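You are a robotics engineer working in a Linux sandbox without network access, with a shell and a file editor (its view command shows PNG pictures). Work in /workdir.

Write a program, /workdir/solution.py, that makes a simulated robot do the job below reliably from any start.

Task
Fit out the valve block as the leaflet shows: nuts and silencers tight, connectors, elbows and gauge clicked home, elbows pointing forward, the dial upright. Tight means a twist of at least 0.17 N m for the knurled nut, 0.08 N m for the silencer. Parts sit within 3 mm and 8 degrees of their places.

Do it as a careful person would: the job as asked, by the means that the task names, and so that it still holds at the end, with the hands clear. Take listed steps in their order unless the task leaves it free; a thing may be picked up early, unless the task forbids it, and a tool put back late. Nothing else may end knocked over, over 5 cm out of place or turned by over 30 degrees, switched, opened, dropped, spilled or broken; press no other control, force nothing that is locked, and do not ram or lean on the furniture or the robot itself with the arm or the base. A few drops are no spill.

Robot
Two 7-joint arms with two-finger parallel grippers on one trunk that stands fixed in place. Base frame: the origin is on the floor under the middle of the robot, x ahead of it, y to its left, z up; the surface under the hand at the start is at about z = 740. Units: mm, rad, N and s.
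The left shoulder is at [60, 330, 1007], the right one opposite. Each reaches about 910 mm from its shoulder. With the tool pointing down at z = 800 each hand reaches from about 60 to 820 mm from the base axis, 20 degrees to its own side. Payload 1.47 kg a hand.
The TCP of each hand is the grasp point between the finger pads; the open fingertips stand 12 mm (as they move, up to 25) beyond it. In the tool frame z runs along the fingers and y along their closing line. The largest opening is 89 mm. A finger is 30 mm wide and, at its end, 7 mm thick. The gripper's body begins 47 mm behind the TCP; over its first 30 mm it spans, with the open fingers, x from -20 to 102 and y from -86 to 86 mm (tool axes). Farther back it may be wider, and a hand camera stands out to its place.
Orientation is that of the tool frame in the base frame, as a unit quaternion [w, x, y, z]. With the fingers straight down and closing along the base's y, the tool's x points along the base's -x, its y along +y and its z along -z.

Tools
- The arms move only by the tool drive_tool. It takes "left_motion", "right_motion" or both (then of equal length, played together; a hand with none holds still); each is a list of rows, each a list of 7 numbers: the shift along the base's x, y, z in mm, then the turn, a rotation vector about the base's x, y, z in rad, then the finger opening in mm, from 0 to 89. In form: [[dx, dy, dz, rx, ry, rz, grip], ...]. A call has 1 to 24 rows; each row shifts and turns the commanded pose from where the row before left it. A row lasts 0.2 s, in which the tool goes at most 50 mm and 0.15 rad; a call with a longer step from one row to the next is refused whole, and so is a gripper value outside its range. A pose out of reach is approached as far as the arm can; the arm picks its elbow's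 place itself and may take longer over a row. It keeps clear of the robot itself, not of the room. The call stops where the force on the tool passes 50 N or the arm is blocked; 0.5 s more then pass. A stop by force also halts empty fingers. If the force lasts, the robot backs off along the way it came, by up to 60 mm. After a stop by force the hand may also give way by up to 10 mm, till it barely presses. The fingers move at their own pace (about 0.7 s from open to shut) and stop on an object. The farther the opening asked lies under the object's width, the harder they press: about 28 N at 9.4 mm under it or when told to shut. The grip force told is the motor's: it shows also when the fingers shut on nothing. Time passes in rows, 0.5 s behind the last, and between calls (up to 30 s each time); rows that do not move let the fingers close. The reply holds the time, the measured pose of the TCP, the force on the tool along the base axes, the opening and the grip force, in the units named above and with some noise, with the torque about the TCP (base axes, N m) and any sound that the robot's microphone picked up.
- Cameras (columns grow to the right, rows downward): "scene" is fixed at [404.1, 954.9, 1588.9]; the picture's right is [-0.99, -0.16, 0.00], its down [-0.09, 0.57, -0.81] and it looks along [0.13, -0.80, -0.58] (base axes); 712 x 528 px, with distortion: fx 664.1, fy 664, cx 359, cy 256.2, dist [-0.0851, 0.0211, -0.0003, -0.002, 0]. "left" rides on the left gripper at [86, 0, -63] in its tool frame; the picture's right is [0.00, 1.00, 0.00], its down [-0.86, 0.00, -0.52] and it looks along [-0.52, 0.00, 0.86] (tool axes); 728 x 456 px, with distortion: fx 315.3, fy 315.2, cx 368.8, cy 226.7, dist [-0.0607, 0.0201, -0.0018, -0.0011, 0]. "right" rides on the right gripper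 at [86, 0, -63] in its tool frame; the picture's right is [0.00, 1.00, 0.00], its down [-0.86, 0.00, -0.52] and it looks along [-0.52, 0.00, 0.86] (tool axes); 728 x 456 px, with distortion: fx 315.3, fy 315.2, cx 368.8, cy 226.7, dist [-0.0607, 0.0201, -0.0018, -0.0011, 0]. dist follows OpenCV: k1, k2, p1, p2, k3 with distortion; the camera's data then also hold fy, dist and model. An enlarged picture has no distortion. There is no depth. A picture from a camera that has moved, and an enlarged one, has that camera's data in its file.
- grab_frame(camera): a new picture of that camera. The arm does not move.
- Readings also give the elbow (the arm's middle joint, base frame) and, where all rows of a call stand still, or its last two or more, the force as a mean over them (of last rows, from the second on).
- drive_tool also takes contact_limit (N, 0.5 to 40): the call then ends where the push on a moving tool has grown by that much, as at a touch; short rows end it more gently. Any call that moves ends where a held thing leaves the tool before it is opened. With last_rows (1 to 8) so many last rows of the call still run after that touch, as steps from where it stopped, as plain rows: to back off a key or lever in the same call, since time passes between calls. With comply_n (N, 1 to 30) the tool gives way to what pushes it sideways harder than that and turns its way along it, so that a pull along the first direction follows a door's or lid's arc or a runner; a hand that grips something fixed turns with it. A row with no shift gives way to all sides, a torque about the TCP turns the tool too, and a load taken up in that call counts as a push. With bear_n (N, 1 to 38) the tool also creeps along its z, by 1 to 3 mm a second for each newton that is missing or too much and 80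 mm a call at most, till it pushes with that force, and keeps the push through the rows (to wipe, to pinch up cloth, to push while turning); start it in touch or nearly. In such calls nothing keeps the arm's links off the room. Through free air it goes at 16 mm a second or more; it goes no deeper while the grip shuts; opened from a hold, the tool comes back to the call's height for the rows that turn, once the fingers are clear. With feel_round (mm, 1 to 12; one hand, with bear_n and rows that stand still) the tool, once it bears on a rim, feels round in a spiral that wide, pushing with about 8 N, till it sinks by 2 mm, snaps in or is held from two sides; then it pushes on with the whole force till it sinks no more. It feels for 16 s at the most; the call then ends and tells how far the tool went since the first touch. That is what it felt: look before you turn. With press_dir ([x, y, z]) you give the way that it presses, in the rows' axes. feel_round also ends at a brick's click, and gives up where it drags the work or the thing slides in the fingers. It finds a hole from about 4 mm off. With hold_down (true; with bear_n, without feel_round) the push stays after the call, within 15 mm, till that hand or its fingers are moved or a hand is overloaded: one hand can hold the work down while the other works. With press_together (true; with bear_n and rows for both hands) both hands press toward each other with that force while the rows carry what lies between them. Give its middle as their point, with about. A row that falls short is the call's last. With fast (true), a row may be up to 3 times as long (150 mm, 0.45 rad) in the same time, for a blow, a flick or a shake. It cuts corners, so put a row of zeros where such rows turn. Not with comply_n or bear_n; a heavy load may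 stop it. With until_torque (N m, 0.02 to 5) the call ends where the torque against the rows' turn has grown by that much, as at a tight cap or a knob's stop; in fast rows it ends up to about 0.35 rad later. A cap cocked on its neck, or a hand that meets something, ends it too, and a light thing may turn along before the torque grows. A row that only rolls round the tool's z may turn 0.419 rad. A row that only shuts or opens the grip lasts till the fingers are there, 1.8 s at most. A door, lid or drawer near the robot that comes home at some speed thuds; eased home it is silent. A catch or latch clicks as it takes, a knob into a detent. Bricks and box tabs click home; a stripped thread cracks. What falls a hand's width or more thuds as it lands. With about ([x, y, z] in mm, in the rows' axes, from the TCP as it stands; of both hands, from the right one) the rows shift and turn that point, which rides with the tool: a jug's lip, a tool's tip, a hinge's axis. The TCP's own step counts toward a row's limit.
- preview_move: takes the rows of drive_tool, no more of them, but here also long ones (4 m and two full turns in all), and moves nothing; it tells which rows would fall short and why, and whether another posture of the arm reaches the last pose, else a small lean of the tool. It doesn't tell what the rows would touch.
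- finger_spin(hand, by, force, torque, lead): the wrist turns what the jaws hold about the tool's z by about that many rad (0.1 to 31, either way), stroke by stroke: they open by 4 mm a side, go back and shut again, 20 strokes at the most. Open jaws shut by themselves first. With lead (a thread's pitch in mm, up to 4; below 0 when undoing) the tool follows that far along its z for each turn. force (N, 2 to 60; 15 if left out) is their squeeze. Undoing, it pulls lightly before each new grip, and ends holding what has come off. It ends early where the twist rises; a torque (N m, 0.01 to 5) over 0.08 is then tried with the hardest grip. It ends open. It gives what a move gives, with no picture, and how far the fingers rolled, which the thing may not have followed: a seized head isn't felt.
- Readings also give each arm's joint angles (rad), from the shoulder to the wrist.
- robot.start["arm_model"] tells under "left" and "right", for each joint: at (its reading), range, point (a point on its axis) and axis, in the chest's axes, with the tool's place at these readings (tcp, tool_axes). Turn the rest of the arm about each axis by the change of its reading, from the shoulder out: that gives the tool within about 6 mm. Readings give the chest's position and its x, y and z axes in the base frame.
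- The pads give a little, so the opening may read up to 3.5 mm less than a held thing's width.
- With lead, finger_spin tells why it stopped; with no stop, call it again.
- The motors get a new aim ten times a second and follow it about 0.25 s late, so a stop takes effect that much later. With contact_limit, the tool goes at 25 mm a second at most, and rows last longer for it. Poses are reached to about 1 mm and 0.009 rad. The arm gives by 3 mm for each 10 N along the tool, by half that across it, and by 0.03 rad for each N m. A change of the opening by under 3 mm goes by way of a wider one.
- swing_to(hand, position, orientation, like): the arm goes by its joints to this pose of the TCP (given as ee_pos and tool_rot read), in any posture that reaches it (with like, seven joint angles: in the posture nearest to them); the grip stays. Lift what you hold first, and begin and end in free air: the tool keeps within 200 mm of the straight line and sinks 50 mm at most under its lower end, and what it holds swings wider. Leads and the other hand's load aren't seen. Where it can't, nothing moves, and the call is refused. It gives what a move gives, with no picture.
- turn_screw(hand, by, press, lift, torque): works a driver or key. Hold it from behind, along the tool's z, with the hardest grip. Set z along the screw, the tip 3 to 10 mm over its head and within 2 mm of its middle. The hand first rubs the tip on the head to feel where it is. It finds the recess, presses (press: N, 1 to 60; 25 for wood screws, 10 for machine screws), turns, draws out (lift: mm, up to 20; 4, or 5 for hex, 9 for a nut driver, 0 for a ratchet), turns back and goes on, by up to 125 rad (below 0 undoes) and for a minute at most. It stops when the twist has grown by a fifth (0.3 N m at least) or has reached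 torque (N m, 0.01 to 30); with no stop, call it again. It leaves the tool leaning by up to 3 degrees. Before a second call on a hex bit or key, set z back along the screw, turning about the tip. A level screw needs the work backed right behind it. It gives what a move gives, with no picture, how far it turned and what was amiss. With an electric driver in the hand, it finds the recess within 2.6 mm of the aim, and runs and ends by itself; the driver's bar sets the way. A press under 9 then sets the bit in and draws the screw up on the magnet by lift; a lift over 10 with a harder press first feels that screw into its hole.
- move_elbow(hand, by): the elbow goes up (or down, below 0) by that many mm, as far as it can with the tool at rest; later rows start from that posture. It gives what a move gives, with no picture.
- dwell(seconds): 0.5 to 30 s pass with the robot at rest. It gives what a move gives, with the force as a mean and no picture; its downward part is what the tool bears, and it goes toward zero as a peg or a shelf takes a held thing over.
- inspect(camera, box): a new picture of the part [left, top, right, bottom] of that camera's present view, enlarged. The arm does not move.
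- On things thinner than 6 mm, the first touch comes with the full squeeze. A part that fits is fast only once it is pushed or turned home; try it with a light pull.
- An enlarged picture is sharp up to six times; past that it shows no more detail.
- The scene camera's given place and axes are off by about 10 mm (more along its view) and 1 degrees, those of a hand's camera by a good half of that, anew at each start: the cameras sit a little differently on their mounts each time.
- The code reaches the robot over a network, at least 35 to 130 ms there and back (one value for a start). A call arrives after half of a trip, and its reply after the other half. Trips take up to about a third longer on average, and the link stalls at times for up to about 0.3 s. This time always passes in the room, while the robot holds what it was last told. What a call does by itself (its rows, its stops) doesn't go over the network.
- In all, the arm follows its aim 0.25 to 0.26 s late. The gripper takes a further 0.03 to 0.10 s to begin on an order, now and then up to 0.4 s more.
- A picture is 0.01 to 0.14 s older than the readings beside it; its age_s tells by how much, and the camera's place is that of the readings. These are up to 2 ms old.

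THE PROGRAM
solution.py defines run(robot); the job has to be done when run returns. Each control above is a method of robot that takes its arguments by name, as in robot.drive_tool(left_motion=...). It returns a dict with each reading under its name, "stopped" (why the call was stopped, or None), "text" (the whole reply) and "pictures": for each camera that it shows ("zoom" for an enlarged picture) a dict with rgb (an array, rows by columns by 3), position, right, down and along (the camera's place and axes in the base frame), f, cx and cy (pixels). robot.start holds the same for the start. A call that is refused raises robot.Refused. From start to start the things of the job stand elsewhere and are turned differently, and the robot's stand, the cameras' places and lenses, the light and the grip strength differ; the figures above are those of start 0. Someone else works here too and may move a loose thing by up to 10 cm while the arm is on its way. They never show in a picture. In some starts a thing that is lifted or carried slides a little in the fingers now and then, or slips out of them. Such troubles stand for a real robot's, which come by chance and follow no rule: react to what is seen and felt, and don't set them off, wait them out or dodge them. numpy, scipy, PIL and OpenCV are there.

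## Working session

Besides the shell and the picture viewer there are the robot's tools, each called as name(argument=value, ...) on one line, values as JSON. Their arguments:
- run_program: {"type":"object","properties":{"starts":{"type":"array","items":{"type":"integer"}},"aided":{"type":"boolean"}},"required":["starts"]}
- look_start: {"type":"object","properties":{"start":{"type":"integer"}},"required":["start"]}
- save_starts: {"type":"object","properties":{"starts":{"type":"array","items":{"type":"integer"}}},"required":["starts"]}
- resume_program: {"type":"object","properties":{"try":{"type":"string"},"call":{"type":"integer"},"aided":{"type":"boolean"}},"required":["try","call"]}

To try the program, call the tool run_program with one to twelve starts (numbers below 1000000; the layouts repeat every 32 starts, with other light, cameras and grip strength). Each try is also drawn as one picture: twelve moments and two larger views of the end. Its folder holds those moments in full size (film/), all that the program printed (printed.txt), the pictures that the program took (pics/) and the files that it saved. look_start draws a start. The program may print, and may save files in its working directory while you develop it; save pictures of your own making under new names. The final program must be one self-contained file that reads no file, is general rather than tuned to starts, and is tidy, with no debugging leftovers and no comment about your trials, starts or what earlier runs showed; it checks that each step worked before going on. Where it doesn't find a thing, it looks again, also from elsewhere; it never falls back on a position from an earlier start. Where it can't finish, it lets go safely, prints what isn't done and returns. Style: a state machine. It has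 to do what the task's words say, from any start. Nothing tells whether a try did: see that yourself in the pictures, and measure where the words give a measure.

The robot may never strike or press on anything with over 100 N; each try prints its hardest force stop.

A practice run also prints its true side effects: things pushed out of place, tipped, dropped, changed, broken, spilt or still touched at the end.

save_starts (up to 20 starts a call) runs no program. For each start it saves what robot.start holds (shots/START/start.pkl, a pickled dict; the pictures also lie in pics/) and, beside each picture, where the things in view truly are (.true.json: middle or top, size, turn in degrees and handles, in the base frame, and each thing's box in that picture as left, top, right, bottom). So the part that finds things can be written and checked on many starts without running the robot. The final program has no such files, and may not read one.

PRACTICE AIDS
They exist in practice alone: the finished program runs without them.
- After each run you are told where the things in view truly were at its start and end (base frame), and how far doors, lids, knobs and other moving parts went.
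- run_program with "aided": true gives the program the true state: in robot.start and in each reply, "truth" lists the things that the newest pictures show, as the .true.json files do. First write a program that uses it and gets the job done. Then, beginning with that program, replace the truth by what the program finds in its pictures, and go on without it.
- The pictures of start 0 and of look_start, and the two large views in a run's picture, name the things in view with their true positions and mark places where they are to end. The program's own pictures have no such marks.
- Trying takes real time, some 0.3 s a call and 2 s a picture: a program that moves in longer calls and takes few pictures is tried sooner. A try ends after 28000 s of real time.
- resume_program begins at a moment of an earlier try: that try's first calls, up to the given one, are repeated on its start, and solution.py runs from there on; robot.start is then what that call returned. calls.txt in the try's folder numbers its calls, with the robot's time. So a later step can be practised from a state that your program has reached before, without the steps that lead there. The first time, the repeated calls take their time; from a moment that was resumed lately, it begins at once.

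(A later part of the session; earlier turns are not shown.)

```bash
cd /workdir && ls && wc -l solution.py src/*.py && cat build.sh && grep -n "on_level\|import copy\|copy\." src/*.py | head -20; ls runs | tail -20
```

```text
__pycache__
build.sh
data
log.txt
mont.py
pics
runs
shots
solution.py
src
start0
tmp
  2627 solution.py
    98 src/a_head.py
    84 src/b_shape.py
    70 src/c_models.py
    35 src/c_parts.py
   121 src/c_zkinds.py
    69 src/d_hand.py
    70 src/e_view.py
   159 src/f_colour.py
   136 src/g_edges.py
    38 src/h_calib.py
    62 src/h_layout.py
    75 src/i_chain.py
    65 src/j_room.py
   123 src/k_arm.py
   262 src/l_find.py
   118 src/l_world.py
   240 src/m_pilot.py
   308 src/n_plan.py
   127 src/o_scout.py
   367 src/p_job.py
    62 src/xdev.py
  5316 total
#!/bin/sh
cd /workdir
cat src/[a-w]_*.py > solution.py
if [ "$1" != final ]; then
  echo "STATES='$(grep -oP '^    def \K\w+(?=\(self\):)' src/p_job.py | grep -vxE 'run|arm|load|height|check_hold|let_go' | tr '\n' ' ')'.split()" >> solution.py
  cat src/xdev.py >> solution.py
  [ -n "$1" ] && echo "$1" >> solution.py
fi
python -c "import solution" && wc -l solution.py
src/a_head.py:8:import copy
src/e_view.py:45:    def on_level(self, pixels, z):
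src/j_room.py:17:        relief = copy.copy(self)
025_start1
025_start13
025_start16
025_start17
025_start19
025_start21
026_start32
026_start34
026_start36
026_start37
026_start38
026_start39
026_start42
026_start43
027_start42
028_start2
028_start6
028_start8
029_start2
029_start9
```

```bash
cd /workdir && cat src/a_head.py src/e_view.py src/f_colour.py src/h_calib.py src/h_layout.py
```

```text
"""Fits out the valve block as its leaflet shows.

The hand cameras are calibrated on the block and the rack, the loose parts are found by fitting
solid models to the pictures, and a state machine brings them to the block one by one, in the
leaflet's order. Lengths are in mm, angles in rad, poses are 4 x 4 matrices in the block's frame.
"""
import collections
import copy
import functools
import itertools
import math
import re
from dataclasses import dataclass

import cv2
import numpy as np
from scipy.optimize import least_squares
from scipy.spatial import ConvexHull
from scipy.spatial.transform import Rotation

cv2.setNumThreads(1)

X, Y, Z = np.eye(3)
HERE = np.eye(4)
DOWN = np.diag([-1.0, 1.0, -1.0, 1.0])      # the tool, fingers down and closing along y


# ------------------------------------------------------------------------------------ poses

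def frame(rotation=None, position=(0, 0, 0)):
    pose = np.eye(4)
    if rotation is not None:
        pose[:3, :3] = rotation
    pose[:3, 3] = position
    return pose


def shift(x=0.0, y=0.0, z=0.0):
    return frame(position=(x, y, z))


def turn(vector):
    """The rotation about a rotation vector, as a pose."""
    return frame(cv2.Rodrigues(np.array(vector, float))[0])


def turn_of(pose):
    return Rotation.from_matrix(pose[..., :3, :3]).as_rotvec()


def inverse(pose):
    return frame(pose[:3, :3].T, -pose[:3, :3].T @ pose[:3, 3])


def apply(pose, points):
    return np.asarray(points) @ pose[:3, :3].T + pose[:3, 3]


def nudge(pose, step, centre):
    """The pose shifted by step[:3] and turned by step[3:] about a point."""
    return shift(*(centre + step[:3])) @ turn(step[3:]) @ shift(*-centre) @ pose


def raised(pose, height):
    return shift(z=height) @ pose


def norm(vectors):
    return np.linalg.norm(vectors, axis=-1)


def unit(vectors):
    return vectors / np.maximum(norm(vectors), 1e-9)[..., None]


def align(start, end):
    """The least rotation that takes one direction to another."""
    axis = np.cross(start, end)
    if norm(axis) < 1e-6:
        axis = np.cross(start, X if abs(start[0]) < 0.9 else Y)
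    return turn(unit(axis) * math.acos(np.clip(np.dot(start, end), -1, 1)))


def wrap(angle, period=2 * math.pi):
    return (angle + period / 2) % period - period / 2


def heading(vector):
    return math.atan2(vector[1], vector[0])


def sphere_points(count):
    k = np.arange(count) + 0.5
    height, around = 1 - 2 * k / count, k * math.pi * (3 - math.sqrt(5))
    radius = np.sqrt(1 - height ** 2)
    return np.stack([radius * np.cos(around), radius * np.sin(around), height], 1)


# ----------------------------------------------------------------------------------- pictures

def camera_pose(picture):
    axes = np.stack([picture["right"], picture["down"], picture["along"]], 1)
    return frame(Rotation.from_matrix(axes).as_matrix(), picture["position"])


class View:
    """A picture without distortion, and the pose of the camera that took it."""

    def __init__(self, picture, arm):
        self.rgb = picture["rgb"]
        self.arm, self.opening, self.reading = arm, arm.opening, arm.reading
        self.focal = float(picture["f"])
        self.middle = np.array([picture["cx"], picture["cy"]], float)
        self.size = np.array(self.rgb.shape[1::-1])
        self.told = camera_pose(picture)
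        self.settle()

    def settle(self):
        """Takes over what is known by now of the robot's stand and of the camera."""
        self.pose = self.arm.base @ self.told @ self.arm.mount
        self.tool = self.arm.origin @ self.reading
        self.tint = self.arm.tint
        self.clear = np.ones(self.rgb.shape[:2], np.uint8)
        for piece in finger_pieces(self.opening):
            grown = piece + 1.5 * np.sign(piece - piece.mean(0))
            seen = apply(inverse(self.pose) @ self.tool, grown)
            seen[:, 2] = np.maximum(seen[:, 2], 15)
            outline = cv2.convexHull((seen[:, :2] / seen[:, 2:] * self.focal + self.middle).astype(np.int32))
            cv2.fillConvexPoly(self.clear, outline, 0)

    @property
    def eye(self):
        return self.pose[:3, 3]

    def project(self, points):
        seen = apply(inverse(self.pose), points)
        return seen[..., :2] / np.maximum(seen[..., 2:], 1.0) * self.focal + self.middle

    def rays(self, pixels):
        flat = (np.asarray(pixels, float) - self.middle) / self.focal
        return np.concatenate([flat, np.ones_like(flat[..., :1])], -1) @ self.pose[:3, :3].T

    def on_level(self, pixels, z):
        rays = self.rays(pixels)
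        return self.eye + rays * ((z - self.eye[2]) / np.minimum(rays[..., 2:], -1e-3))

    def scale_at(self, point):
        """Pixels to the mm."""
        return self.focal / max((point - self.eye) @ self.pose[:3, 2], 1.0)

    def shows(self, pixels, margin=0, past_fingers=True):
        inside = ((pixels >= margin) & (pixels < self.size - 1 - margin)).all(-1)
        if past_fingers:
            u, v = np.moveaxis(np.clip(pixels, 0, self.size - 1).astype(int), -1, 0)
            inside &= self.clear[v, u] > 0
        return inside

    def sample(self, image, points, outside=0):
        """An image of this view at a 2D array of points in space."""
        return cv2.remap(image, self.project(points).astype(np.float32), None, cv2.INTER_LINEAR,
                         borderValue=outside)


def level_grid(xs, ys, z):
    x, y = np.meshgrid(xs, ys, indexing="ij")
    return np.stack([x, y, np.full_like(x, z, dtype=float)], -1)


# ------------------------------------------------------------------------------------ colours

BENCH_RGB, RACK_RGB = np.array([86.0, 106.0, 92.0]), np.array([169.0, 164.0, 146.0])
# A pixel's tone is its log brightness, log red over green and log blue over green, once the bench has
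# BENCH_RGB. Each colour has a few shades (lit, in shadow, in glare): share, mean tone, spread of the tone.
COLOURS = {
    "bench": [(0.73, 4.50, -0.20, -0.14, 0.22, 0.03, 0.03),
              (0.17, 4.00, -0.17, -0.15, 0.29, 0.03, 0.04),
              (0.10, 4.75, -0.17, -0.10, 0.17, 0.03, 0.02)],
    "yellow": [(0.70, 4.56, 0.20, -1.17, 0.17, 0.02, 0.15),
               (0.18, 4.77, 0.17, -0.81, 0.17, 0.02, 0.11),
               (0.12, 4.05, 0.25, -1.19, 0.34, 0.03, 0.17)],
    "navy": [(0.59, 4.27, -0.36, 0.43, 0.16, 0.03, 0.03),
             (0.27, 4.20, -0.31, 0.39, 0.26, 0.03, 0.03),
             (0.13, 4.01, -0.26, 0.34, 0.48, 0.04, 0.04)],
    "cream": [(0.75, 5.13, 0.03, -0.11, 0.15, 0.02, 0.02),
              (0.10, 5.18, 0.02, -0.10, 0.14, 0.03, 0.03),
              (0.15, 4.40, 0.02, -0.15, 0.40, 0.03, 0.04)],
    "metal": [(0.78, 4.63, 0.09, -0.17, 0.20, 0.02, 0.03),
              (0.17, 5.00, 0.05, -0.10, 0.23, 0.03, 0.04),
              (0.05, 4.30, -0.04, -0.15, 0.29, 0.07, 0.04)],
    "dark": [(0.76, 3.88, 0.07, -0.18, 0.44, 0.04, 0.06),
             (0.24, 2.45, 0.02, -0.02, 0.19, 0.07, 0.07)],
    "black": [(0.51, 3.43, 0.06, -0.05, 0.27, 0.03, 0.04),
              (0.44, 3.15, 0.04, -0.09, 0.48, 0.06, 0.07),
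              (0.05, 3.11, 0.15, -0.32, 0.34, 0.05, 0.10)],
    "brass": [(0.56, 4.24, 0.27, -0.76, 0.18, 0.03, 0.05),
              (0.22, 4.42, 0.21, -0.67, 0.30, 0.03, 0.06),
              (0.17, 3.65, 0.09, -0.71, 0.28, 0.10, 0.15),
              (0.05, 5.01, 0.12, -0.52, 0.24, 0.04, 0.10)],
    "grey": [(0.60, 4.48, -0.02, -0.00, 0.25, 0.03, 0.03),
             (0.35, 3.98, -0.01, -0.06, 0.29, 0.05, 0.04),
             (0.04, 4.27, -0.04, 0.05, 0.39, 0.02, 0.04)],
    "white": [(0.57, 5.17, 0.03, -0.06, 0.20, 0.02, 0.03),
              (0.24, 4.59, 0.05, -0.13, 0.32, 0.03, 0.05),
              (0.16, 5.29, 0.00, -0.03, 0.15, 0.03, 0.03),
              (0.02, 4.49, 0.12, -0.29, 0.19, 0.03, 0.06)],
    "pale": [(0.51, 4.95, 0.02, -0.08, 0.22, 0.03, 0.03),
             (0.32, 4.49, 0.04, -0.12, 0.31, 0.03, 0.04),
             (0.17, 4.43, 0.06, -0.11, 0.48, 0.11, 0.12)],
    "red": [(0.63, 4.16, 1.17, -0.13, 0.19, 0.08, 0.03),
            (0.19, 3.63, 0.99, -0.17, 0.31, 0.18, 0.06),
            (0.18, 4.54, 0.86, -0.05, 0.22, 0.15, 0.03)],
    "blue": [(0.53, 4.31, -0.53, 0.61, 0.21, 0.06, 0.03),
             (0.28, 4.21, -0.43, 0.54, 0.40, 0.06, 0.04),
             (0.19, 4.32, -0.29, 0.43, 0.60, 0.08, 0.07)],
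}
PALETTE = list(COLOURS) + ["busy"]      # busy: things of any colour
TONE_AXES = np.arange(2.3, 5.6, 0.1), np.arange(-0.8, 1.4, 0.02), np.arange(-1.6, 0.8, 0.02)
STRAY = -1.5                            # the log likelihood of a tone that nothing explains


def likeness_table():
    """The log likelihood of each tone under each colour."""
    table = []
    for shades in COLOURS.values():
        density = 1e-4
        for share, *numbers in shades:
            bells = [np.exp(-0.5 * ((axis - mean) / spread) ** 2) / (2.507 * spread)
                     for axis, mean, spread in zip(TONE_AXES, numbers[:3], numbers[3:])]
            density = density + share * np.einsum("i,j,k", *bells)
        table.append(np.float32(np.log(density)).ravel())
    return np.array(table + [np.max(table, 0)])


LIKENESS = likeness_table()


def tones(rgb, tint):
    red, green, blue = np.moveaxis(np.log(rgb * np.float32(tint) + 10), -1, 0)
    return (red + green + blue) / 3, red - green, blue - green


def tone_codes(rgb, tint):
    """The pixels' columns in LIKENESS."""
    codes = 0
    for values, axis in zip(tones(rgb, tint), TONE_AXES):
        steps = (values - float(axis[0])) / float(axis[1] - axis[0]) + 0.5
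        codes = codes * len(axis) + np.clip(steps, 0, len(axis) - 1).astype(np.int32)
    return codes


def camera_tint(views):
    """The factors that give the front strip of the bench its known colour in one camera's pictures."""
    strip = level_grid(np.arange(-265, -185, 4.0), np.arange(-390, 400, 4.0), BENCH_Z)
    return BENCH_RGB / np.median(np.vstack([v.sample(v.rgb, strip)[v.shows(v.project(strip))] for v in views]), 0)


class Evidence:
    """A view at half size, with the depth and the colour that the known things have in it."""

    def __init__(self, view, items):
        self.view = view
        width, height = view.size // 2
        small = cv2.resize(view.rgb[:2 * height, :2 * width], (width, height), interpolation=cv2.INTER_AREA)
        self.codes = tone_codes(small, view.tint)
        self.rays = np.float32(view.rays(2 * np.indices((width, height)).T + 0.5))
        self.depth = np.where(view.clear[:2 * height:2, :2 * width:2], 9e3, 0).astype(np.float32)
        self.depth[[0, -1]] = self.depth[:, [0, -1]] = 0
        self.colours = np.full((height, width), PALETTE.index("busy"), np.uint8)
        self.background = None
        self.paint(items)
        self.balance_rack(small)

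    def balance_rack(self, small):
        """Gives the rack its known colour exactly, for a white part differs little from it."""
        cream = PALETTE.index("cream")
        rack = self.colours == cream
        plain = rack & (LIKENESS[cream, self.codes] > 2)
        if plain.sum() > rack.sum() / 2 + 50:
            self.codes[rack] = tone_codes(small[rack], RACK_RGB / np.median(small[plain], 0))
            self.paint([])

    def paint(self, items):
        """Adds things to what is known."""
        for shape, pose in items:
            for solid in shape.solids:
                pixels = np.clip(self.view.project(apply(pose, solid.corners)) / 2, 0, self.depth.shape[::-1])
                (left, top), (right, bottom) = pixels.min(0).astype(int), np.ceil(pixels.max(0)).astype(int)
                if left < right and top < bottom:
                    self.paint_solid(solid, pose, np.s_[top:bottom + 1, left:right + 1])
        nearby = [spread(self.colours, np.ones((3, 3))) for spread in (cv2.dilate, cv2.erode)]
        self.background = np.maximum(np.max([LIKENESS[colours, self.codes] for colours in (self.colours, *nearby)], 0), STRAY)

    def paint_solid(self, solid, pose, window):
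        planes, rays = np.float32(solid.planes @ inverse(pose)), self.rays[window]
        slope = planes[:, :3] @ rays.reshape(-1, 3).T + np.float32(1e-12)
        reach = -np.float32(planes[:, :3] @ self.view.eye + planes[:, 3])[:, None] / slope
        enter = np.where(slope < 0, reach, 0).max(0).reshape(rays.shape[:2])
        leave = np.where(slope > 0, reach, np.inf).min(0).reshape(rays.shape[:2])
        nearer = (enter < leave) & (enter < self.depth[window])
        self.depth[window][nearer] = enter[nearer]
        self.colours[window][nearer] = PALETTE.index(solid.colour)

    def locate(self, points):
        """The pixels of points, as indices into the flattened picture, and which points are in sight."""
        back = np.float32(inverse(self.view.pose))
        x, y, z = np.moveaxis(points @ back[:3, :3].T + back[:3, 3], -1, 0)
        scale = np.float32(self.view.focal / 2) / np.maximum(z, 1)
        height, width = self.depth.shape
        u, v = (np.clip(along * scale + np.float32(middle / 2 + 0.25), 0, size - 1).astype(np.int32)
                for along, middle, size in zip((x, y), self.view.middle, (width, height)))
        pixels = v * width + u
        return pixels, self.depth.ravel()[pixels] > np.maximum(z - 3, 0)

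    def gain(self, colours, pixels):
        """How much better colours explain pixels than the known things do, from -1 to 1."""
        return np.clip((LIKENESS[colours, self.codes.ravel()[pixels]] - self.background.ravel()[pixels]) / 3, -1, 1)


def colour_drop(view, profile, colours):
    """Favours the places along lines across an outline where the shape's colour ends."""
    if view.tint is None:
        return 1.0
    likes = LIKENESS[np.array([PALETTE.index(colour) for colour in colours])[:, None], tone_codes(profile, view.tint)]
    inside = np.clip((likes + 3) / 6, 0, 1)
    return 0.3 + np.maximum(np.roll(inside, 4, 1) - np.roll(inside, -4, 1), 0)


# ------------------------------------------------------------------------------- calibration

def reading_drift(views):
    """The part of the offset between a camera's and its tool's readings that does not turn with the tool."""
    rows = [np.hstack([view.reading[:3, :3], np.eye(3)]) for view in views] + [0.5 * np.eye(6)[3:]]
    offsets = [(view.told - view.reading)[:3, 3] for view in views] + [np.zeros(3)]
    return np.linalg.lstsq(np.vstack(rows), np.concatenate(offsets), rcond=None)[0][3:]


def calibrate(sightings, arms):
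    """Sets the robot's stand and the cameras' mounts so that they agree best with sightings of the fixture.

    A sighting is a view and the fixture's fit in it.
    """
    slack = np.diag([0.25, 0.25, 0.25, 0.0012, 0.0012, 0.0012]) ** 2
    roots = [np.linalg.cholesky(np.linalg.inv(np.linalg.inv(fit.information + 1e-6 * np.eye(6)) + slack)).T
             for _, fit in sightings]

    def unpack(values):
        poses = [shift(*values[k:k + 3]) @ turn(values[k + 3:k + 6]) for k in (0, 6, 12)]
        return poses[0] @ arms[0].base, dict(zip(arms, poses[1:]))

    def misfit(values):
        base, mounts = unpack(values)
        errors = [values[6:] / np.tile([5, 5, 5, 0.008, 0.008, 0.008], 2), base[2, :2] / 0.004,
                  [(inverse(base)[2, 3] - BLOCK_OVER_FLOOR) / 2.0]]
        for (view, fit), root in zip(sightings, roots):
            found = base @ view.told @ mounts[view.arm] @ inverse(view.pose) @ fit.pose
            errors.append(root @ np.concatenate([apply(found, FIXTURE.centre) - FIXTURE.centre, turn_of(found)]))
        return np.concatenate(errors)

    result = least_squares(misfit, np.zeros(18), x_scale=np.tile([1, 1, 1, 0.003, 0.003, 0.003], 3), loss="soft_l1",
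                           f_scale=2.0)
    base, mounts = unpack(result.x)
    for arm in arms:
        arm.set_stand(base, mounts[arm], reading_drift([view for view, _ in sightings if view.arm is arm]))


# ----------------------------------------------------------------- the trays and the leaflet

def place_by_colour(views, colour, template, x_range, yaws):
    """Where on the bench a template of +1 (this colour) and -1 (any other) fits best, and how well."""
    cell = 3.0
    xs, ys = np.arange(*x_range, cell), np.arange(-560, 700, cell)
    grid = level_grid(xs, ys, BENCH_Z + 6)
    votes, counts = np.zeros((2, len(xs), len(ys)), np.float32)
    for view in views:
        seen = view.sample(view.clear, grid)
        votes += seen * np.sign(LIKENESS[PALETTE.index(colour), tone_codes(view.sample(view.rgb, grid), view.tint)] - STRAY)
        counts += seen
    votes /= np.maximum(counts, 1)
    offsets = level_grid(*[cell * np.arange(-76, 77)] * 2, 0)
    best = -1.0, None
    for yaw in yaws:
        kernel = np.float32(template(*np.moveaxis(apply(turn(-yaw * Z), offsets)[..., :2], -1, 0)))
        scores = cv2.filter2D(votes, -1, kernel / np.abs(kernel).sum(), borderType=cv2.BORDER_CONSTANT)
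        i, j = np.unravel_index(scores.argmax(), scores.shape)
        if scores[i, j] > best[0]:
            best = scores[i, j], shift(xs[i], ys[j], BENCH_Z) @ turn(yaw * Z)
    return best


def fit_on_bench(shape, found, views):
    score, pose = found
    if score < 0.45:
        return None
    return fit_edges(shape, pose, views, (4, 2.5, 1.5), [4, 4, 0.01, 1e-4, 1e-4, 0.04], 400, [(FIXTURE, HERE)]).pose


def find_tray(views, colour):
    def template(x, y):
        outside = np.maximum(np.abs(x) - 120, np.abs(y) - 67)
        return -np.sign(outside) * (np.abs(outside) < 12)

    found = place_by_colour(views, colour, template, (-300, 300), np.radians(np.arange(-90, 90, 3)))
    return fit_on_bench(TRAYS[colour], found, views)


def find_leaflet(views):
    def template(x, y):
        outside = np.maximum(-x, np.abs(y) - 210)
        return -np.sign(outside) * (outside < 15) * (x < 15)

    found = place_by_colour(views, "white", template, (60, 330), np.radians(np.arange(-30, 30, 1.5)))
    return fit_on_bench(LEAFLET, found, views)


def read_elbow_colours(view, leaflet):
    """The elbows' colours from left to right, as the leaflet's view from above has them. None if unclear."""
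    patch = np.array(list(itertools.product(np.arange(-3, 3.1), repeat=2))) @ PAGE[:3, 1:3].T
    best, colours = 0.2, None
    for slip in itertools.product(np.arange(-24, 25, 2), np.arange(-9, 10, 3)):
        points = apply(leaflet, ELBOWS_ON_PAGE[:, None] + patch + PAGE[:3, 1:3] @ slip)
        _, red, blue = tones(view.sample(view.rgb, points), view.tint)
        redness = (np.sign(red - blue) * (np.abs(red - blue - 0.1) > 0.6) * view.shows(view.project(points))).mean(1)
        if np.abs(redness).min() > best and (redness > 0).sum() == 2:
            best, colours = np.abs(redness).min(), ["red" if value > 0 else "blue" for value in redness]
    return colours
```

```bash
cd /workdir && cat src/i_chain.py src/j_room.py src/k_arm.py
```

```text
# -------------------------------------------------------------------------------- kinematics

# Balls that cover the right arm's links: link, place from the shoulder with all joints at 0, radius.
ARM_BALLS = np.array([(1, 0, 85, 0, 62), (1, 0, 75, 70, 55), (1, 0, 30, 140, 55), (2, 0, 0, 200, 55),
                      (2, 52.5, 5, 293, 62), (3, 52.5, -75, 293, 55), (3, 20, -65, 350, 52),
                      (3, -10, -25, 400, 52), (4, -25, 0, 470, 48), (4, -25, -45, 530, 38),
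                      (4, -25, -80, 580, 35), (4, -25, -72, 635, 42), (5, -25, 5, 635, 50),
                      (5, -101, 0, 635, 46), (5, -101, 0, 690, 42)])


class Chain:
    """The seven joints of an arm. Its methods take many postures or poses at a time."""

    def __init__(self, model, chest, side):
        self.range = np.array(model["range"])
        self.range[3, 0] = 0.45
        self.limits = self.range + (0.1, -0.1)
        self.limits[3, 0], self.limits[4] = 0.7, (-1.9, 1.9)
        self.set_joints(unit(np.array(model["axis"])) @ chest[:3, :3].T, apply(chest, model["point"]))
        undo = self.links(-np.array([model["at"]]))[0]
        tool = frame(Rotation.from_matrix(np.array(model["tool_axes"]).T).as_matrix(), model["tcp"])
        self.tool = undo[6] @ chest @ tool
        self.set_joints(np.einsum("jab,jb->ja", undo[:, :3, :3], self.axes),
                        np.einsum("jab,jb->ja", undo[:, :3, :3], self.points) + undo[:, :3, 3])
        self.shoulder = self.points[1]
        self.roll_sense = np.sign(self.axes[6] @ self.tool[:3, 2])
        self.ball_places = self.shoulder + ARM_BALLS[:, 1:4] * (1, -side, 1)

    def set_joints(self, axes, points):
        self.axes, self.points = axes, points
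        self.twists = np.zeros((7, 4, 4))
        self.twists[:, :3, :3] = np.cross(np.eye(3), axes[:, None])
        self.twists[:, :3, 3] = np.cross(points, axes)

    def links(self, joints):
        """How each link is moved from where it lies with all joints at 0."""
        angles = joints[..., None, None]
        moved = np.eye(4) + np.sin(angles) * self.twists + (1 - np.cos(angles)) * (self.twists @ self.twists)
        for k in range(1, 7):
            moved[:, k] = moved[:, k - 1] @ moved[:, k]
        return moved

    def tool_poses(self, joints):
        return self.links(joints)[:, 6] @ self.tool

    def balls(self, joints):
        moved = self.links(joints)[:, ARM_BALLS[:, 0].astype(int)]
        return np.einsum("nkab,kb->nka", moved[..., :3, :3], self.ball_places) + moved[..., :3, 3]

    def solve(self, poses, swivel=0.0, start=None):
        """Postures for poses of the tool, and which of them exist. The third joint is at swivel, or as in a start."""
        limits = self.limits if start is None else self.range
        free = [0, 1, 3, 4, 5]
        outward = poses[:, :3, 3] - 200 * poses[:, :3, 2] - self.shoulder
        joints = np.tile([0.0, 0.0, swivel, 2.0, 0.0, 1.0, 0.0], (len(poses), 1))
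        joints[:, 0] = np.arctan2(outward[:, 1], outward[:, 0]) * self.axes[0, 2] - swivel
        if start is not None:
            joints[:, :6] = start[:6]
        for _ in range(18):
            links = self.links(joints)
            tools = links[:, 6] @ self.tool
            errors = np.hstack([(poses[:, :3, 3] - tools[:, :3, 3]) / 300, poses[:, :3, 2] - tools[:, :3, 2]])
            links = links[:, free]
            axes = np.einsum("njab,jb->nja", links[..., :3, :3], self.axes[free])
            points = np.einsum("njab,jb->nja", links[..., :3, :3], self.points[free]) + links[..., :3, 3]
            slopes = np.concatenate([np.cross(axes, tools[:, None, :3, 3] - points) / 300,
                                     np.cross(axes, tools[:, None, :3, 2])], 2)
            steps = np.linalg.solve(slopes @ slopes.transpose(0, 2, 1) + 2e-3 * np.eye(5), slopes @ errors[..., None])
            joints[:, free] += steps[..., 0] / np.maximum(1, np.abs(steps).max(1) / 0.5)
            joints = np.clip(joints, *limits.T)
        roll = np.einsum("nab,na->nb", tools[:, :3, :2], poses[:, :3, 0])
        joints[:, 6] = np.arctan2(roll[:, 1], roll[:, 0]) * self.roll_sense
        return joints, (norm(errors) < 0.004) & (np.abs(joints[:, 6]) < limits[6, 1])


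# --------------------------------------------------------------------------------- obstacles

class Relief:
    """The height of whatever stands on the bench, over a square round a point."""

    def __init__(self, items, centre, radius, cell, floor=BENCH_Z):
        self.cell, self.corner = cell, np.asarray(centre[:2], float) - radius
        size = int(2 * radius / cell) + 1
        self.heights = np.full((size, size), floor, np.float32)
        self.grown = {0: self.heights}
        for shape, pose in items:
            for solid in shape.solids:
                self.add(solid, pose)

    def plus(self, items):
        """A new relief with more things on it."""
        relief = copy.copy(self)
        relief.heights = self.heights.copy()
        relief.grown = {0: relief.heights}
        for shape, pose in items:
            for solid in shape.solids:
                relief.add(solid, pose)
        return relief

    def add(self, solid, pose):
        cells = (apply(pose, solid.corners)[:, :2] - self.corner) / self.cell
        low = np.maximum(np.floor(cells.min(0)), 0).astype(int)
        high = np.minimum(np.ceil(cells.max(0)) + 1, len(self.heights)).astype(int)
        if (high <= low).any():
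            return
        planes = (solid.planes @ inverse(pose)).astype(np.float32)
        xs, ys = (np.float32(self.corner[k] + self.cell * np.arange(low[k], high[k])) for k in (0, 1))
        slack = 0.35 * self.cell * norm(planes[:, :2]) - planes[:, 3]
        rise = np.where(np.abs(planes[:, 2]) < 1e-4, 1e-4, planes[:, 2])
        levels = (slack - planes[:, 0] * xs[:, None, None] - planes[:, 1] * ys[:, None]) / rise
        top, bottom = levels[..., rise > 0].min(2), levels[..., rise < 0].max(2)
        patch = self.heights[low[0]:high[0], low[1]:high[1]]
        np.maximum(patch, np.where(top >= bottom, top, -999), out=patch)

    def at(self, points, margin=0):
        """The greatest height within a margin to the side of each point."""
        if margin not in self.grown:
            reach = np.arange(-int(margin / self.cell), int(margin / self.cell) + 1) * self.cell
            kernel = (np.hypot(*np.meshgrid(reach, reach)) <= margin + 0.01).astype(np.uint8)
            self.grown[margin] = cv2.dilate(self.heights, kernel)
        cells = np.clip((points[..., :2] - self.corner) / self.cell + 0.5, 0, len(self.heights) - 1).astype(np.int32)
        return self.grown[margin][cells[..., 0], cells[..., 1]]

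    def clears(self, points, margin, over):
        """For rows of points: whether all of a row stand clear of the relief."""
        return (points[..., 2] - self.at(points, margin)).min(-1) >= over


def spread_out(poses, points):
    """The same points at each of many poses."""
    return np.float32(points) @ np.float32(poses[:, :3, :3]).transpose(0, 2, 1) + np.float32(poses[:, None, :3, 3])


def distance_to(items, points):
    """About how far points, in an array of any shape, lie from the nearest of some items."""
    flat = points.reshape(-1, 3)
    return np.min([shape.distances(apply(inverse(pose), flat)).min(0) for shape, pose in items], 0).reshape(
        points.shape[:-1])


# ---------------------------------------------------------------------------------- the arms

MIDDLE_OF_REACH = (570, -140)       # the search for the block begins round this point of the base frame


class Setback(Exception):
    """A step did not work out, and the state machine has to take stock."""


class Arm:
    """One arm: what it last reported, what it was last told, and its plain moves."""

    def __init__(self, robot, hand):
        self.robot, self.hand = robot, hand
        self.side = 1 if hand == "left" else -1
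        self.lens, self.tint = robot.start["pictures"][hand], None
        self.heard, self.grip = "", WIDEST
        self.note(robot.start)
        self.camera = inverse(self.reading) @ camera_pose(self.lens)
        self.set_stand(inverse(shift(*MIDDLE_OF_REACH, BLOCK_OVER_FLOOR)), HERE)

    def set_stand(self, base, mount, drift=(0, 0, 0)):
        """Sets the robot's base frame, how the camera sits against its given pose, and how the tool's readings are off."""
        self.base, self.mount, self.origin = base, mount, base @ shift(*drift)
        self.aim, start = self.pose, self.robot.start
        chest = frame(np.array(start["chest axes"]).T, start["chest position"])
        self.chain = Chain(start["arm_model"][self.hand], base @ chest, self.side)

    @property
    def pose(self):
        return self.origin @ self.reading

    def note(self, reply):
        """Takes in a reply. Gives why the call was stopped, or None."""
        w, x, y, z = reply[self.hand + "_tool_rot"]
        self.reading = frame(Rotation.from_quat([x, y, z, w]).as_matrix(), reply[self.hand + "_ee_pos"])
        self.joints = np.array(reply[self.hand + "_joint angles"])
        self.opening = reply[self.hand + "_width"]
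        text = reply.get("text", "")
        self.heard += " ".join(re.findall(r"heard: .*", text))
        return reply.get("stopped") or ("held short of its aim" if "out of reach" in text else None)

    def rows(self, steps, **options):
        """Plays rows of a shift and a turn, with the grip as last set. Gives why they were stopped, or None."""
        for done in range(0, len(steps), 24):
            batch = np.array(steps[done:done + 24])
            motion = np.c_[(batch.reshape(-1, 3) @ self.base[:3, :3]).reshape(-1, 6), np.full(len(batch), self.grip)]
            stopped = self.note(self.robot.drive_tool(**{self.hand + "_motion": motion.tolist()}, **options))
            for step in batch:
                self.aim = nudge(self.aim, step, self.aim[:3, 3])
            if stopped or "bear_n" in options:
                self.aim = self.pose
            if stopped:
                return stopped
        return None

    def rest(self, count, **options):
        return self.rows(np.zeros((count, 6)), **options)

    def bearing(self, force):
        """The options with which rows bear straight down."""
        return {"bear_n": force, "press_dir": (-Z @ self.base[:3, :3]).tolist()}

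        self.grip = min(opening, WIDEST)
        return self.rest(1)

    def drive(self, poses, stride, **options):
        """Goes straight to a pose, or from pose to pose, in rows no longer than stride."""
        steps, stops = [], [self.aim, *np.reshape(poses, (-1, 4, 4))]
        for start, end in zip(stops, stops[1:]):
            way = np.concatenate([end[:3, 3] - start[:3, 3], turn_of(end @ inverse(start))])
            count = int(max(norm(way[:3]) / stride, norm(way[3:]) / 0.145)) + 1
            steps += [way / count] * count
        return self.rows(steps, **options)

    def spin(self, angle, torque):
        """Screws on what stands between the fingers. Gives the robot's report."""
        reply = self.robot.finger_spin(hand=self.hand, by=angle, force=15, torque=torque, lead=1.0)
        self.note(reply)
        self.aim, self.grip = self.pose, self.opening
        return reply["text"]

    def swing(self, pose, joints, splits=2):
        """Goes to a pose by the joints; by halves, and at last in rows, where the robot refuses."""
        told = inverse(self.origin) @ pose
        x, y, z, w = Rotation.from_matrix(told[:3, :3]).as_quat().tolist()
        try:
            stopped = self.note(self.robot.swing_to(hand=self.hand, position=told[:3, 3].tolist(),
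                                                    orientation=[w, x, y, z], like=joints.tolist()))
        except self.robot.Refused:
            if splits and np.abs(joints - self.joints).max() > 0.3:
                middle = (self.joints + joints) / 2
                self.swing(self.chain.tool_poses(middle[None])[0], middle, splits - 1)
                self.swing(pose, joints, splits - 1)
                return
            stopped = self.drive(pose, 5, contact_limit=10)
        self.aim = self.pose if stopped else pose
        if stopped:
            raise Setback(f"the {self.hand} arm was {stopped}")

    def roll_to(self, angle):
        """Rolls the hand about its own axis, till the last joint stands at an angle."""
        sense = self.chain.roll_sense
        self.swing(self.aim @ turn((angle - sense * self.joints[6]) * Z), np.r_[self.joints[:6], sense * angle])

    def picture(self, target, span):
        """An enlarged picture, about span mm high, round a point."""
        size = np.array(self.lens["rgb"].shape[1::-1])
        seen = apply(inverse(self.pose @ self.camera @ self.mount), target)
        half = size * np.clip(span * self.lens["f"] / seen[2] / size[1], 1 / 6, 1) / 2
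        middle = np.clip(seen[:2] / seen[2] * self.lens["f"] + (self.lens["cx"], self.lens["cy"]), half, size - half)
        reply = self.robot.inspect(camera=self.hand, box=[*(middle - half).tolist(), *(middle + half).tolist()])
        return View(reply["pictures"]["zoom"], self)

    def first_picture(self):
        """The start picture, rid of its distortion."""
        f, cx, cy = (self.lens[key] for key in ("f", "cx", "cy"))
        matrix = np.array([[f, 0, cx], [0, f, cy], [0, 0, 1]], float)
        rgb = cv2.undistort(self.lens["rgb"], matrix, np.array(self.lens.get("dist", np.zeros(5)), float))
        return View({**self.lens, "rgb": rgb}, self)
```

```bash
cd /workdir && cat src/p_job.py
```

```text
# ------------------------------------------------------------------------------------ the job

PATIENCE = 24           # moves and setbacks at one seat, after which it is left


class Job:
    """The state machine. Each state is a method that gives the next state, or raises Setback."""

    def __init__(self, robot):
        self.world = World()
        self.pilot = Pilot(robot, self.world)
        self.scout = Scout(self.world, self.pilot)
        self.planner = Planner(self.world, self.pilot)
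        self.seats, self.seat = [], None
        self.part, self.move = None, None
        self.held = None            # the part's pose in the tool frame, while it is in the hand
        self.goal = None            # where it is to go, as last seen
        self.misses = 0             # tries at that goal
        self.trail = []             # where the part in work has been, the latest first
        self.trouble = []           # where parts could not be taken
        self.effort = collections.Counter()

    def run(self):
        state = self.survey
        while state:
            try:
                state = state()
            except Setback as setback:
                print(f"{self.seat or 'the bench'}: {setback}")
                self.effort[self.seat] += 1
                state = self.recover if self.effort[self.seat] < PATIENCE + 8 else None
        for missing in [seat for seat in self.seats if not seat.part] if self.seats else ["the whole job"]:
            print(f"Not done: {missing}.")

    @property
    def arm(self):
        return self.move.arm

    @property
    def load(self):
        return None if self.held is None else apply(self.held, self.part.kind.points)

    @property
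    def height(self):
        """Of the part in the hand, over its goal."""
        return (self.arm.pose @ self.held)[2, 3] - self.goal[2, 3]

    def tool_at(self, height):
        """The tool's pose that has the part in the hand so high over its goal."""
        return raised(self.goal, height) @ inverse(self.held)

    def failures(self, place):
        return sum(norm(place - spot) < 15 for spot in self.trouble)

    def check_hold(self):
        if not -4.5 < self.arm.opening - self.move.width < 3:
            raise Setback("the part slipped in the fingers")

    def descend(self, tool):
        """Brings the empty fingers down beside the part. They may just graze the ground."""
        if self.arm.drive(tool, 5, contact_limit=5):
            if self.arm.pose[2, 3] > tool[2, 3] + 2:
                raise Setback("a finger met something on the way down")
            self.arm.drive(raised(self.arm.pose, 0.7), 5)

    def let_go(self):
        self.part.pose, self.part.level = self.arm.pose @ self.held, False
        self.world.parts.append(self.part)
        self.held = None
        self.arm.set_grip(max(self.move.width, self.arm.opening) + 2 * self.move.gaps[1])

    def seen_seated(self, part, seat, views):
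        """Whether a part is seen to sit at its seat. In doubt, it is looked at from other sides."""
        others = self.world.items(without=[part])
        for attempt in range(3):
            views = self.scout.close_views(part.heart, 2) if attempt else views
            if views:
                fit = fit_part(part.kind, part.pose, views, (3, 2, 1.3, 0.8, 0.5), SEATED_SPREAD, 300, others)
                apart, turned = difference(part.kind, fit.pose, frame(seat.pose[:3, :3], part.pose[:3, 3]))
                if fit.support > 0.55 and apart < 2.5 and turned < 0.1:
                    part.pose = seat.place @ turn(heading((inverse(seat.place) @ fit.pose)[:3, 0]) * Z)
                    return True
        return False

    # Finding a part and taking it.

    def survey(self):
        self.scout.survey()
        return self.read

    def read(self):
        self.seats = leaflet_steps(self.scout.read_leaflet())
        return self.choose

    def choose(self):
        """Takes up the next seat, with the part in work or else the leftmost that gave no trouble.

        Till the coils are on, the parts that they would hem in are brought into the open.
        """
        self.seat = next((seat for seat in self.seats if not seat.part and self.effort[seat] < PATIENCE
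                          and (not seat.carrier or seat.carrier.part)), None)
        if not self.seat:
            return self.review
        self.effort[self.seat] += 1
        parts = self.world.loose(self.seat.kind)
        if not parts:
            return self.search
        self.part = min(parts, key=lambda part: (not self.seat.has_entered(part.pose), self.failures(part.heart),
                                                 all(norm(part.heart - place) > 40 for place in self.trail[:1]),
                                                 -part.heart[1]))
        early = self.seat.kind.shape in (SILENCER, COIL) and self.effort[self.seat] < PATIENCE / 2
        if early and not self.seat.has_entered(self.part.pose):
            untried = [part for part in self.world.loose() if not self.failures(part.heart)]
            self.part = self.planner.soon_hemmed_in(untried, self.seats) or self.part
        return self.examine

    def search(self):
        self.scout.search(self.seat.kind, self.trail[:2])
        if not self.world.loose(self.seat.kind):
            raise Setback("no such part is in sight")
        return self.choose

    def examine(self):
        """Measures the part from close by, and plans the next move."""
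        place = self.part.heart
        self.trail = [place]
        plain = self.part.level and self.part.pose[2, 2] > 0.99 and not self.part.kind.holes and not self.failures(place)
        views = self.scout.close_views(place, 1 if plain else 2)
        part = self.world.update(views, place, 70, self.part) if views else self.part
        if not part:
            print(f"{self.seat}: the part is not where it was")
            return self.search if self.world.lacks(self.seat.kind) else self.choose
        self.move = self.planner.plan(part, self.seat, self.failures(place))
        if not self.move:
            self.trouble.append(place)
            raise Setback("there is no way to take the part")
        self.part = self.move.part
        return self.approach

    def approach(self):
        """Brings the fingers over the part, and makes sure that it is still there."""
        part, move, arm = self.part, self.move, self.arm
        tool = part.pose @ move.tool
        self.trouble.append(part.heart)
        arm.set_grip(move.width + 2 * move.gaps[0])
        self.pilot.come_over(arm, tool)
        self.pilot.glide(arm, raised(tool, self.world.headroom(tool, arm.grip)))
        self.trouble.pop()
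        view = arm.picture(part.heart, 80)
        spread = (1.5, 1.5, 0.4, 0.002, 0.002, 0.06) if part.level else (1, 1, 0.6, 0.03, 0.03, 0.06)
        fit = fit_part(part.kind, part.pose, [view], (2, 1.3, 0.8, 0.5), spread, 200, self.world.items(without=[part]))
        if fit.in_sight > 0.12:
            apart, turned = difference(part.kind, fit.pose, part.pose)
            if fit.support < 0.55 or apart > 3.5 or turned > 0.2:
                raise Setback("the part does not lie as it did")
            part.pose = fit.pose
        self.pilot.glide(arm, raised(part.pose @ move.tool, arm.aim[2, 3] - tool[2, 3]), 0.5)
        return self.slide if move.purpose in ("push", "drag") else self.grasp

    def slide(self):
        """Slides the part out from where it cannot be gripped, before the shut fingertips or under them."""
        part, move, arm = self.part, self.move, self.arm
        tool, way = part.pose @ move.tool, (move.goal - part.pose)[:3, 3] * (1, 1, 0)
        self.trouble.append(part.heart)
        if move.purpose == "drag":
            arm.drive(raised(tool, -5), 2, contact_limit=2)
            arm.drive(shift(*way) @ arm.aim, 3, **arm.bearing(4))
        else:
            self.descend(tool)
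            arm.drive(shift(*way) @ arm.aim, 4, contact_limit=8)
        part.pose = shift(*(arm.pose - tool)[:2, 3]) @ part.pose
        arm.drive(shift(*-2 * unit(way)) @ arm.aim, 4)
        self.trail.insert(0, part.heart)
        self.pilot.leave(arm)
        return self.choose

    def grasp(self):
        part, move, arm = self.part, self.move, self.arm
        tool = part.pose @ move.tool
        self.trouble.append(part.heart)
        self.descend(tool)
        arm.set_grip(0)
        if not -4 < arm.opening - move.width < 1.5:
            arm.set_grip(move.width + 2 * move.gaps[0])
            raise Setback("the fingers did not close on the part as they should")
        self.trouble.pop()
        self.world.parts.remove(part)
        self.held = shift(*apply(inverse(arm.pose), tool[:3, 3]) * (1, 0, 1)) @ inverse(move.tool)
        self.goal, self.misses = move.goal, 0
        if part.heart[0] < BLOCK_FRONT and (forward := self.world.overhang(apply(arm.pose, self.load))):
            arm.drive(shift(-forward - 1, 0, 2) @ arm.aim, 3, contact_limit=8)
        if move.purpose == "fit" and self.seat.has_entered(part.pose):
            return self.reseat
        return self.carry

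    # Bringing it to its goal.

    def carry(self):
        hover = self.tool_at(self.move.entry + 15)
        self.pilot.lift(self.arm, self.load)
        self.check_hold()
        self.pilot.carry(self.arm, hover, self.load)
        self.check_hold()
        self.pilot.glide(self.arm, hover)
        self.check_hold()
        return self.set_down if self.move.purpose == "ground" else self.aim

    def set_down(self):
        self.arm.drive(self.tool_at(-12), 2, contact_limit=3)
        return self.release

    def aim(self):
        """Measures, in one picture, how the part sits in the fingers and where its goal is."""
        arm, move, kind = self.arm, self.move, self.part.kind
        view = arm.picture((apply(arm.pose @ self.held, kind.shape.centre) + self.goal[:3, 3]) / 2, 120)
        fit = fit_in_hand(kind, self.held, view, move.width)
        if fit.support < 0.5:
            raise Setback("the part does not sit in the fingers as it should")
        self.held = inverse(view.tool) @ fit.pose
        blockers = [(finger_shape(move.width), view.tool), (kind.shape, fit.pose)] + [part.item for part in self.world.parts]
        on_coil = move.purpose == "fit" and self.seat.carrier and self.seat.joint == "click"
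        shape, pose = self.seat.carrier.part.item if on_coil else (FIXTURE, HERE)
        fit = fit_edges(shape, pose, [view], (1.5, 1, 0.6, 0.4), (1, 1, 0.3, 0.001, 0.001, 0.03 if on_coil else 0.002),
                        300 if on_coil else 1500, [item for item in blockers if item[1] is not pose])
        self.goal = fit.pose @ inverse(pose) @ move.goal
        return self.lower

    def lower(self):
        """Lets the part down till it touches, and feels for the hole if it stays on the rim."""
        arm, move = self.arm, self.move
        self.pilot.glide(arm, self.tool_at(move.entry + 3), 0.4)
        self.check_hold()
        arm.heard = ""
        arm.drive(self.tool_at(-2), 2, contact_limit=4)
        self.check_hold()
        joint = self.seat.joint if move.purpose == "fit" else "slide"
        home, before = move.entry - 0.5 if joint == "screw" else 1.5, math.inf
        while home < self.height < before - 2 and not arm.heard:
            before = self.height
            arm.rest(2, feel_round=4, **arm.bearing(20 if joint == "click" else 9))
            self.check_hold()
        astray = norm((arm.pose @ self.held - self.goal)[:2, 3]) > 4.5
        if astray or self.height > home + (0.3 if joint == "screw" else 1):
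            raise Setback("the part does not go in")
        self.seat.fast = False
        return {"slide": self.release, "click": self.click, "screw": self.screw}[joint]

    def reseat(self):
        """Goes on with a part that was found partly home, without drawing it out."""
        self.goal = frame(self.goal[:3, :3], np.r_[self.part.pose[:2, 3], self.goal[2, 3]])
        if self.seat.joint == "screw":
            return self.tighten
        self.arm.heard = ""
        if self.arm.drive(self.tool_at(self.height), 2, until_torque=0.3):
            raise Setback("the part cannot be turned")
        self.arm.drive(self.tool_at(-2), 2, contact_limit=4)
        return self.click if self.seat.joint == "click" else self.release

    def click(self):
        """Pushes till the part is heard to snap in."""
        for force in (12, 20, 30, None):
            if self.arm.heard:
                self.seat.fast = self.arm.heard.endswith("snap")
            if self.seat.fast:
                return self.release
            if force:
                self.arm.rest(5, **self.arm.bearing(force))
        raise Setback("the part does not click home")

    def screw(self):
        """Starts the thread without letting go."""
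        arm = self.arm
        axis = (arm.pose @ self.held)[:3, 3]
        arm.drive([nudge(arm.pose, np.r_[0, 0, 0, -angle * Z], axis) for angle in np.linspace(0, FIRST_TURN, 19)[1:]],
                  10, **arm.bearing(5))
        if not 0.2 < self.height / self.move.entry < 0.8:
            raise Setback("the thread does not take")
        return self.tighten

    def tighten(self):
        """Spins the part down with the fingers along its axis, till the twist is reached."""
        arm, seat = self.arm, self.seat
        hold, height = seat.kind.holds[0], self.height
        self.let_go()

        def centred(over):
            upright = align(arm.pose[:3, 2], -Z) @ arm.pose
            tip = (hold.middle[2] - hold.depths[0] + fingertip(hold.width) + max(over, 2.5)) * Z
            return self.pilot.within_reach(arm, frame(upright[:3, :3], self.goal[:3, 3] + tip))

        self.pilot.glide(arm, centred(height))
        for portion in range(7):
            arm.roll_to(-FIRST_TURN / 2)
            self.pilot.glide(arm, centred(height - 2 * portion - 1), 0.6)
            if "rose" in arm.spin(12, seat.torque):
                return self.check
            if arm.opening < hold.width - 5:
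                break
        raise Setback("the part does not get tight")

    def release(self):
        self.let_go()
        if self.move.purpose == "fit":
            return self.check
        self.part.pose, self.part.level = self.planner.settled(self.move, self.part.pose), True
        self.trail.insert(0, self.part.heart)
        self.pilot.leave(self.arm)
        return self.choose

    def check(self):
        """Sees that the part sits where it belongs."""
        part, seat = self.part, self.seat
        part.pose = frame(seat.place[:3, :3], self.goal[:3, 3])
        self.trail = [part.heart]
        self.pilot.leave(self.arm)
        self.arm.set_grip(WIDEST)
        if not self.seen_seated(part, seat, [self.arm.picture(part.heart, 110)]):
            raise Setback("the part does not sit as it should")
        part.seat, seat.part, self.trail = seat, part, []
        return self.choose

    # Setbacks, and the end.

    def recover(self):
        """Gets the hands into free air, and goes on from what they hold."""
        if not self.seats:
            return self.survey if self.world.leaflet is None else self.read
        if self.held is None:
            for arm in self.pilot.arms:
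                self.pilot.get_free(arm)
            return self.choose
        self.arm.rest(3)
        if self.arm.opening < 2:
            self.trail.insert(0, (self.arm.pose @ self.held)[:3, 3])
            self.held = None
            self.arm.drive(raised(self.arm.pose, 25), 8, contact_limit=10)
            self.pilot.leave(self.arm)
            return self.search
        self.misses += 1
        if self.misses > 4:
            self.arm.drive(raised(self.arm.pose, -200), 8, contact_limit=3)
            self.let_go()
            return self.recover
        if self.misses > 2 or not -4.5 < self.arm.opening - self.move.width < 3:
            self.move = self.planner.put_down(self.move) or self.move
            self.move.width, self.goal = round(self.arm.opening) + 1, self.move.goal
        return self.carry

    def review(self):
        """Looks over all that is fitted once more."""
        self.effort[None] += 1
        views = [self.scout.view_by_either(np.array([0.0, y, 15]), 200, (240, 280), facing((0, y, 15), (-0.5, 0, 0.87)))
                 for y in (70, -70)]
        amiss = [seat for seat in self.seats if seat.part and self.effort[None] < 6
                 and not self.seen_seated(seat.part, seat, list(filter(None, views)))]
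        for seat in amiss:
            print(f"{seat}: the part no longer sits as it should")
            seat.part.seat, seat.part = None, None
        return self.choose if amiss else self.finish

    def finish(self):
        for arm in self.pilot.arms:
            self.pilot.park(arm)


def run(robot):
    Job(robot).run()
```

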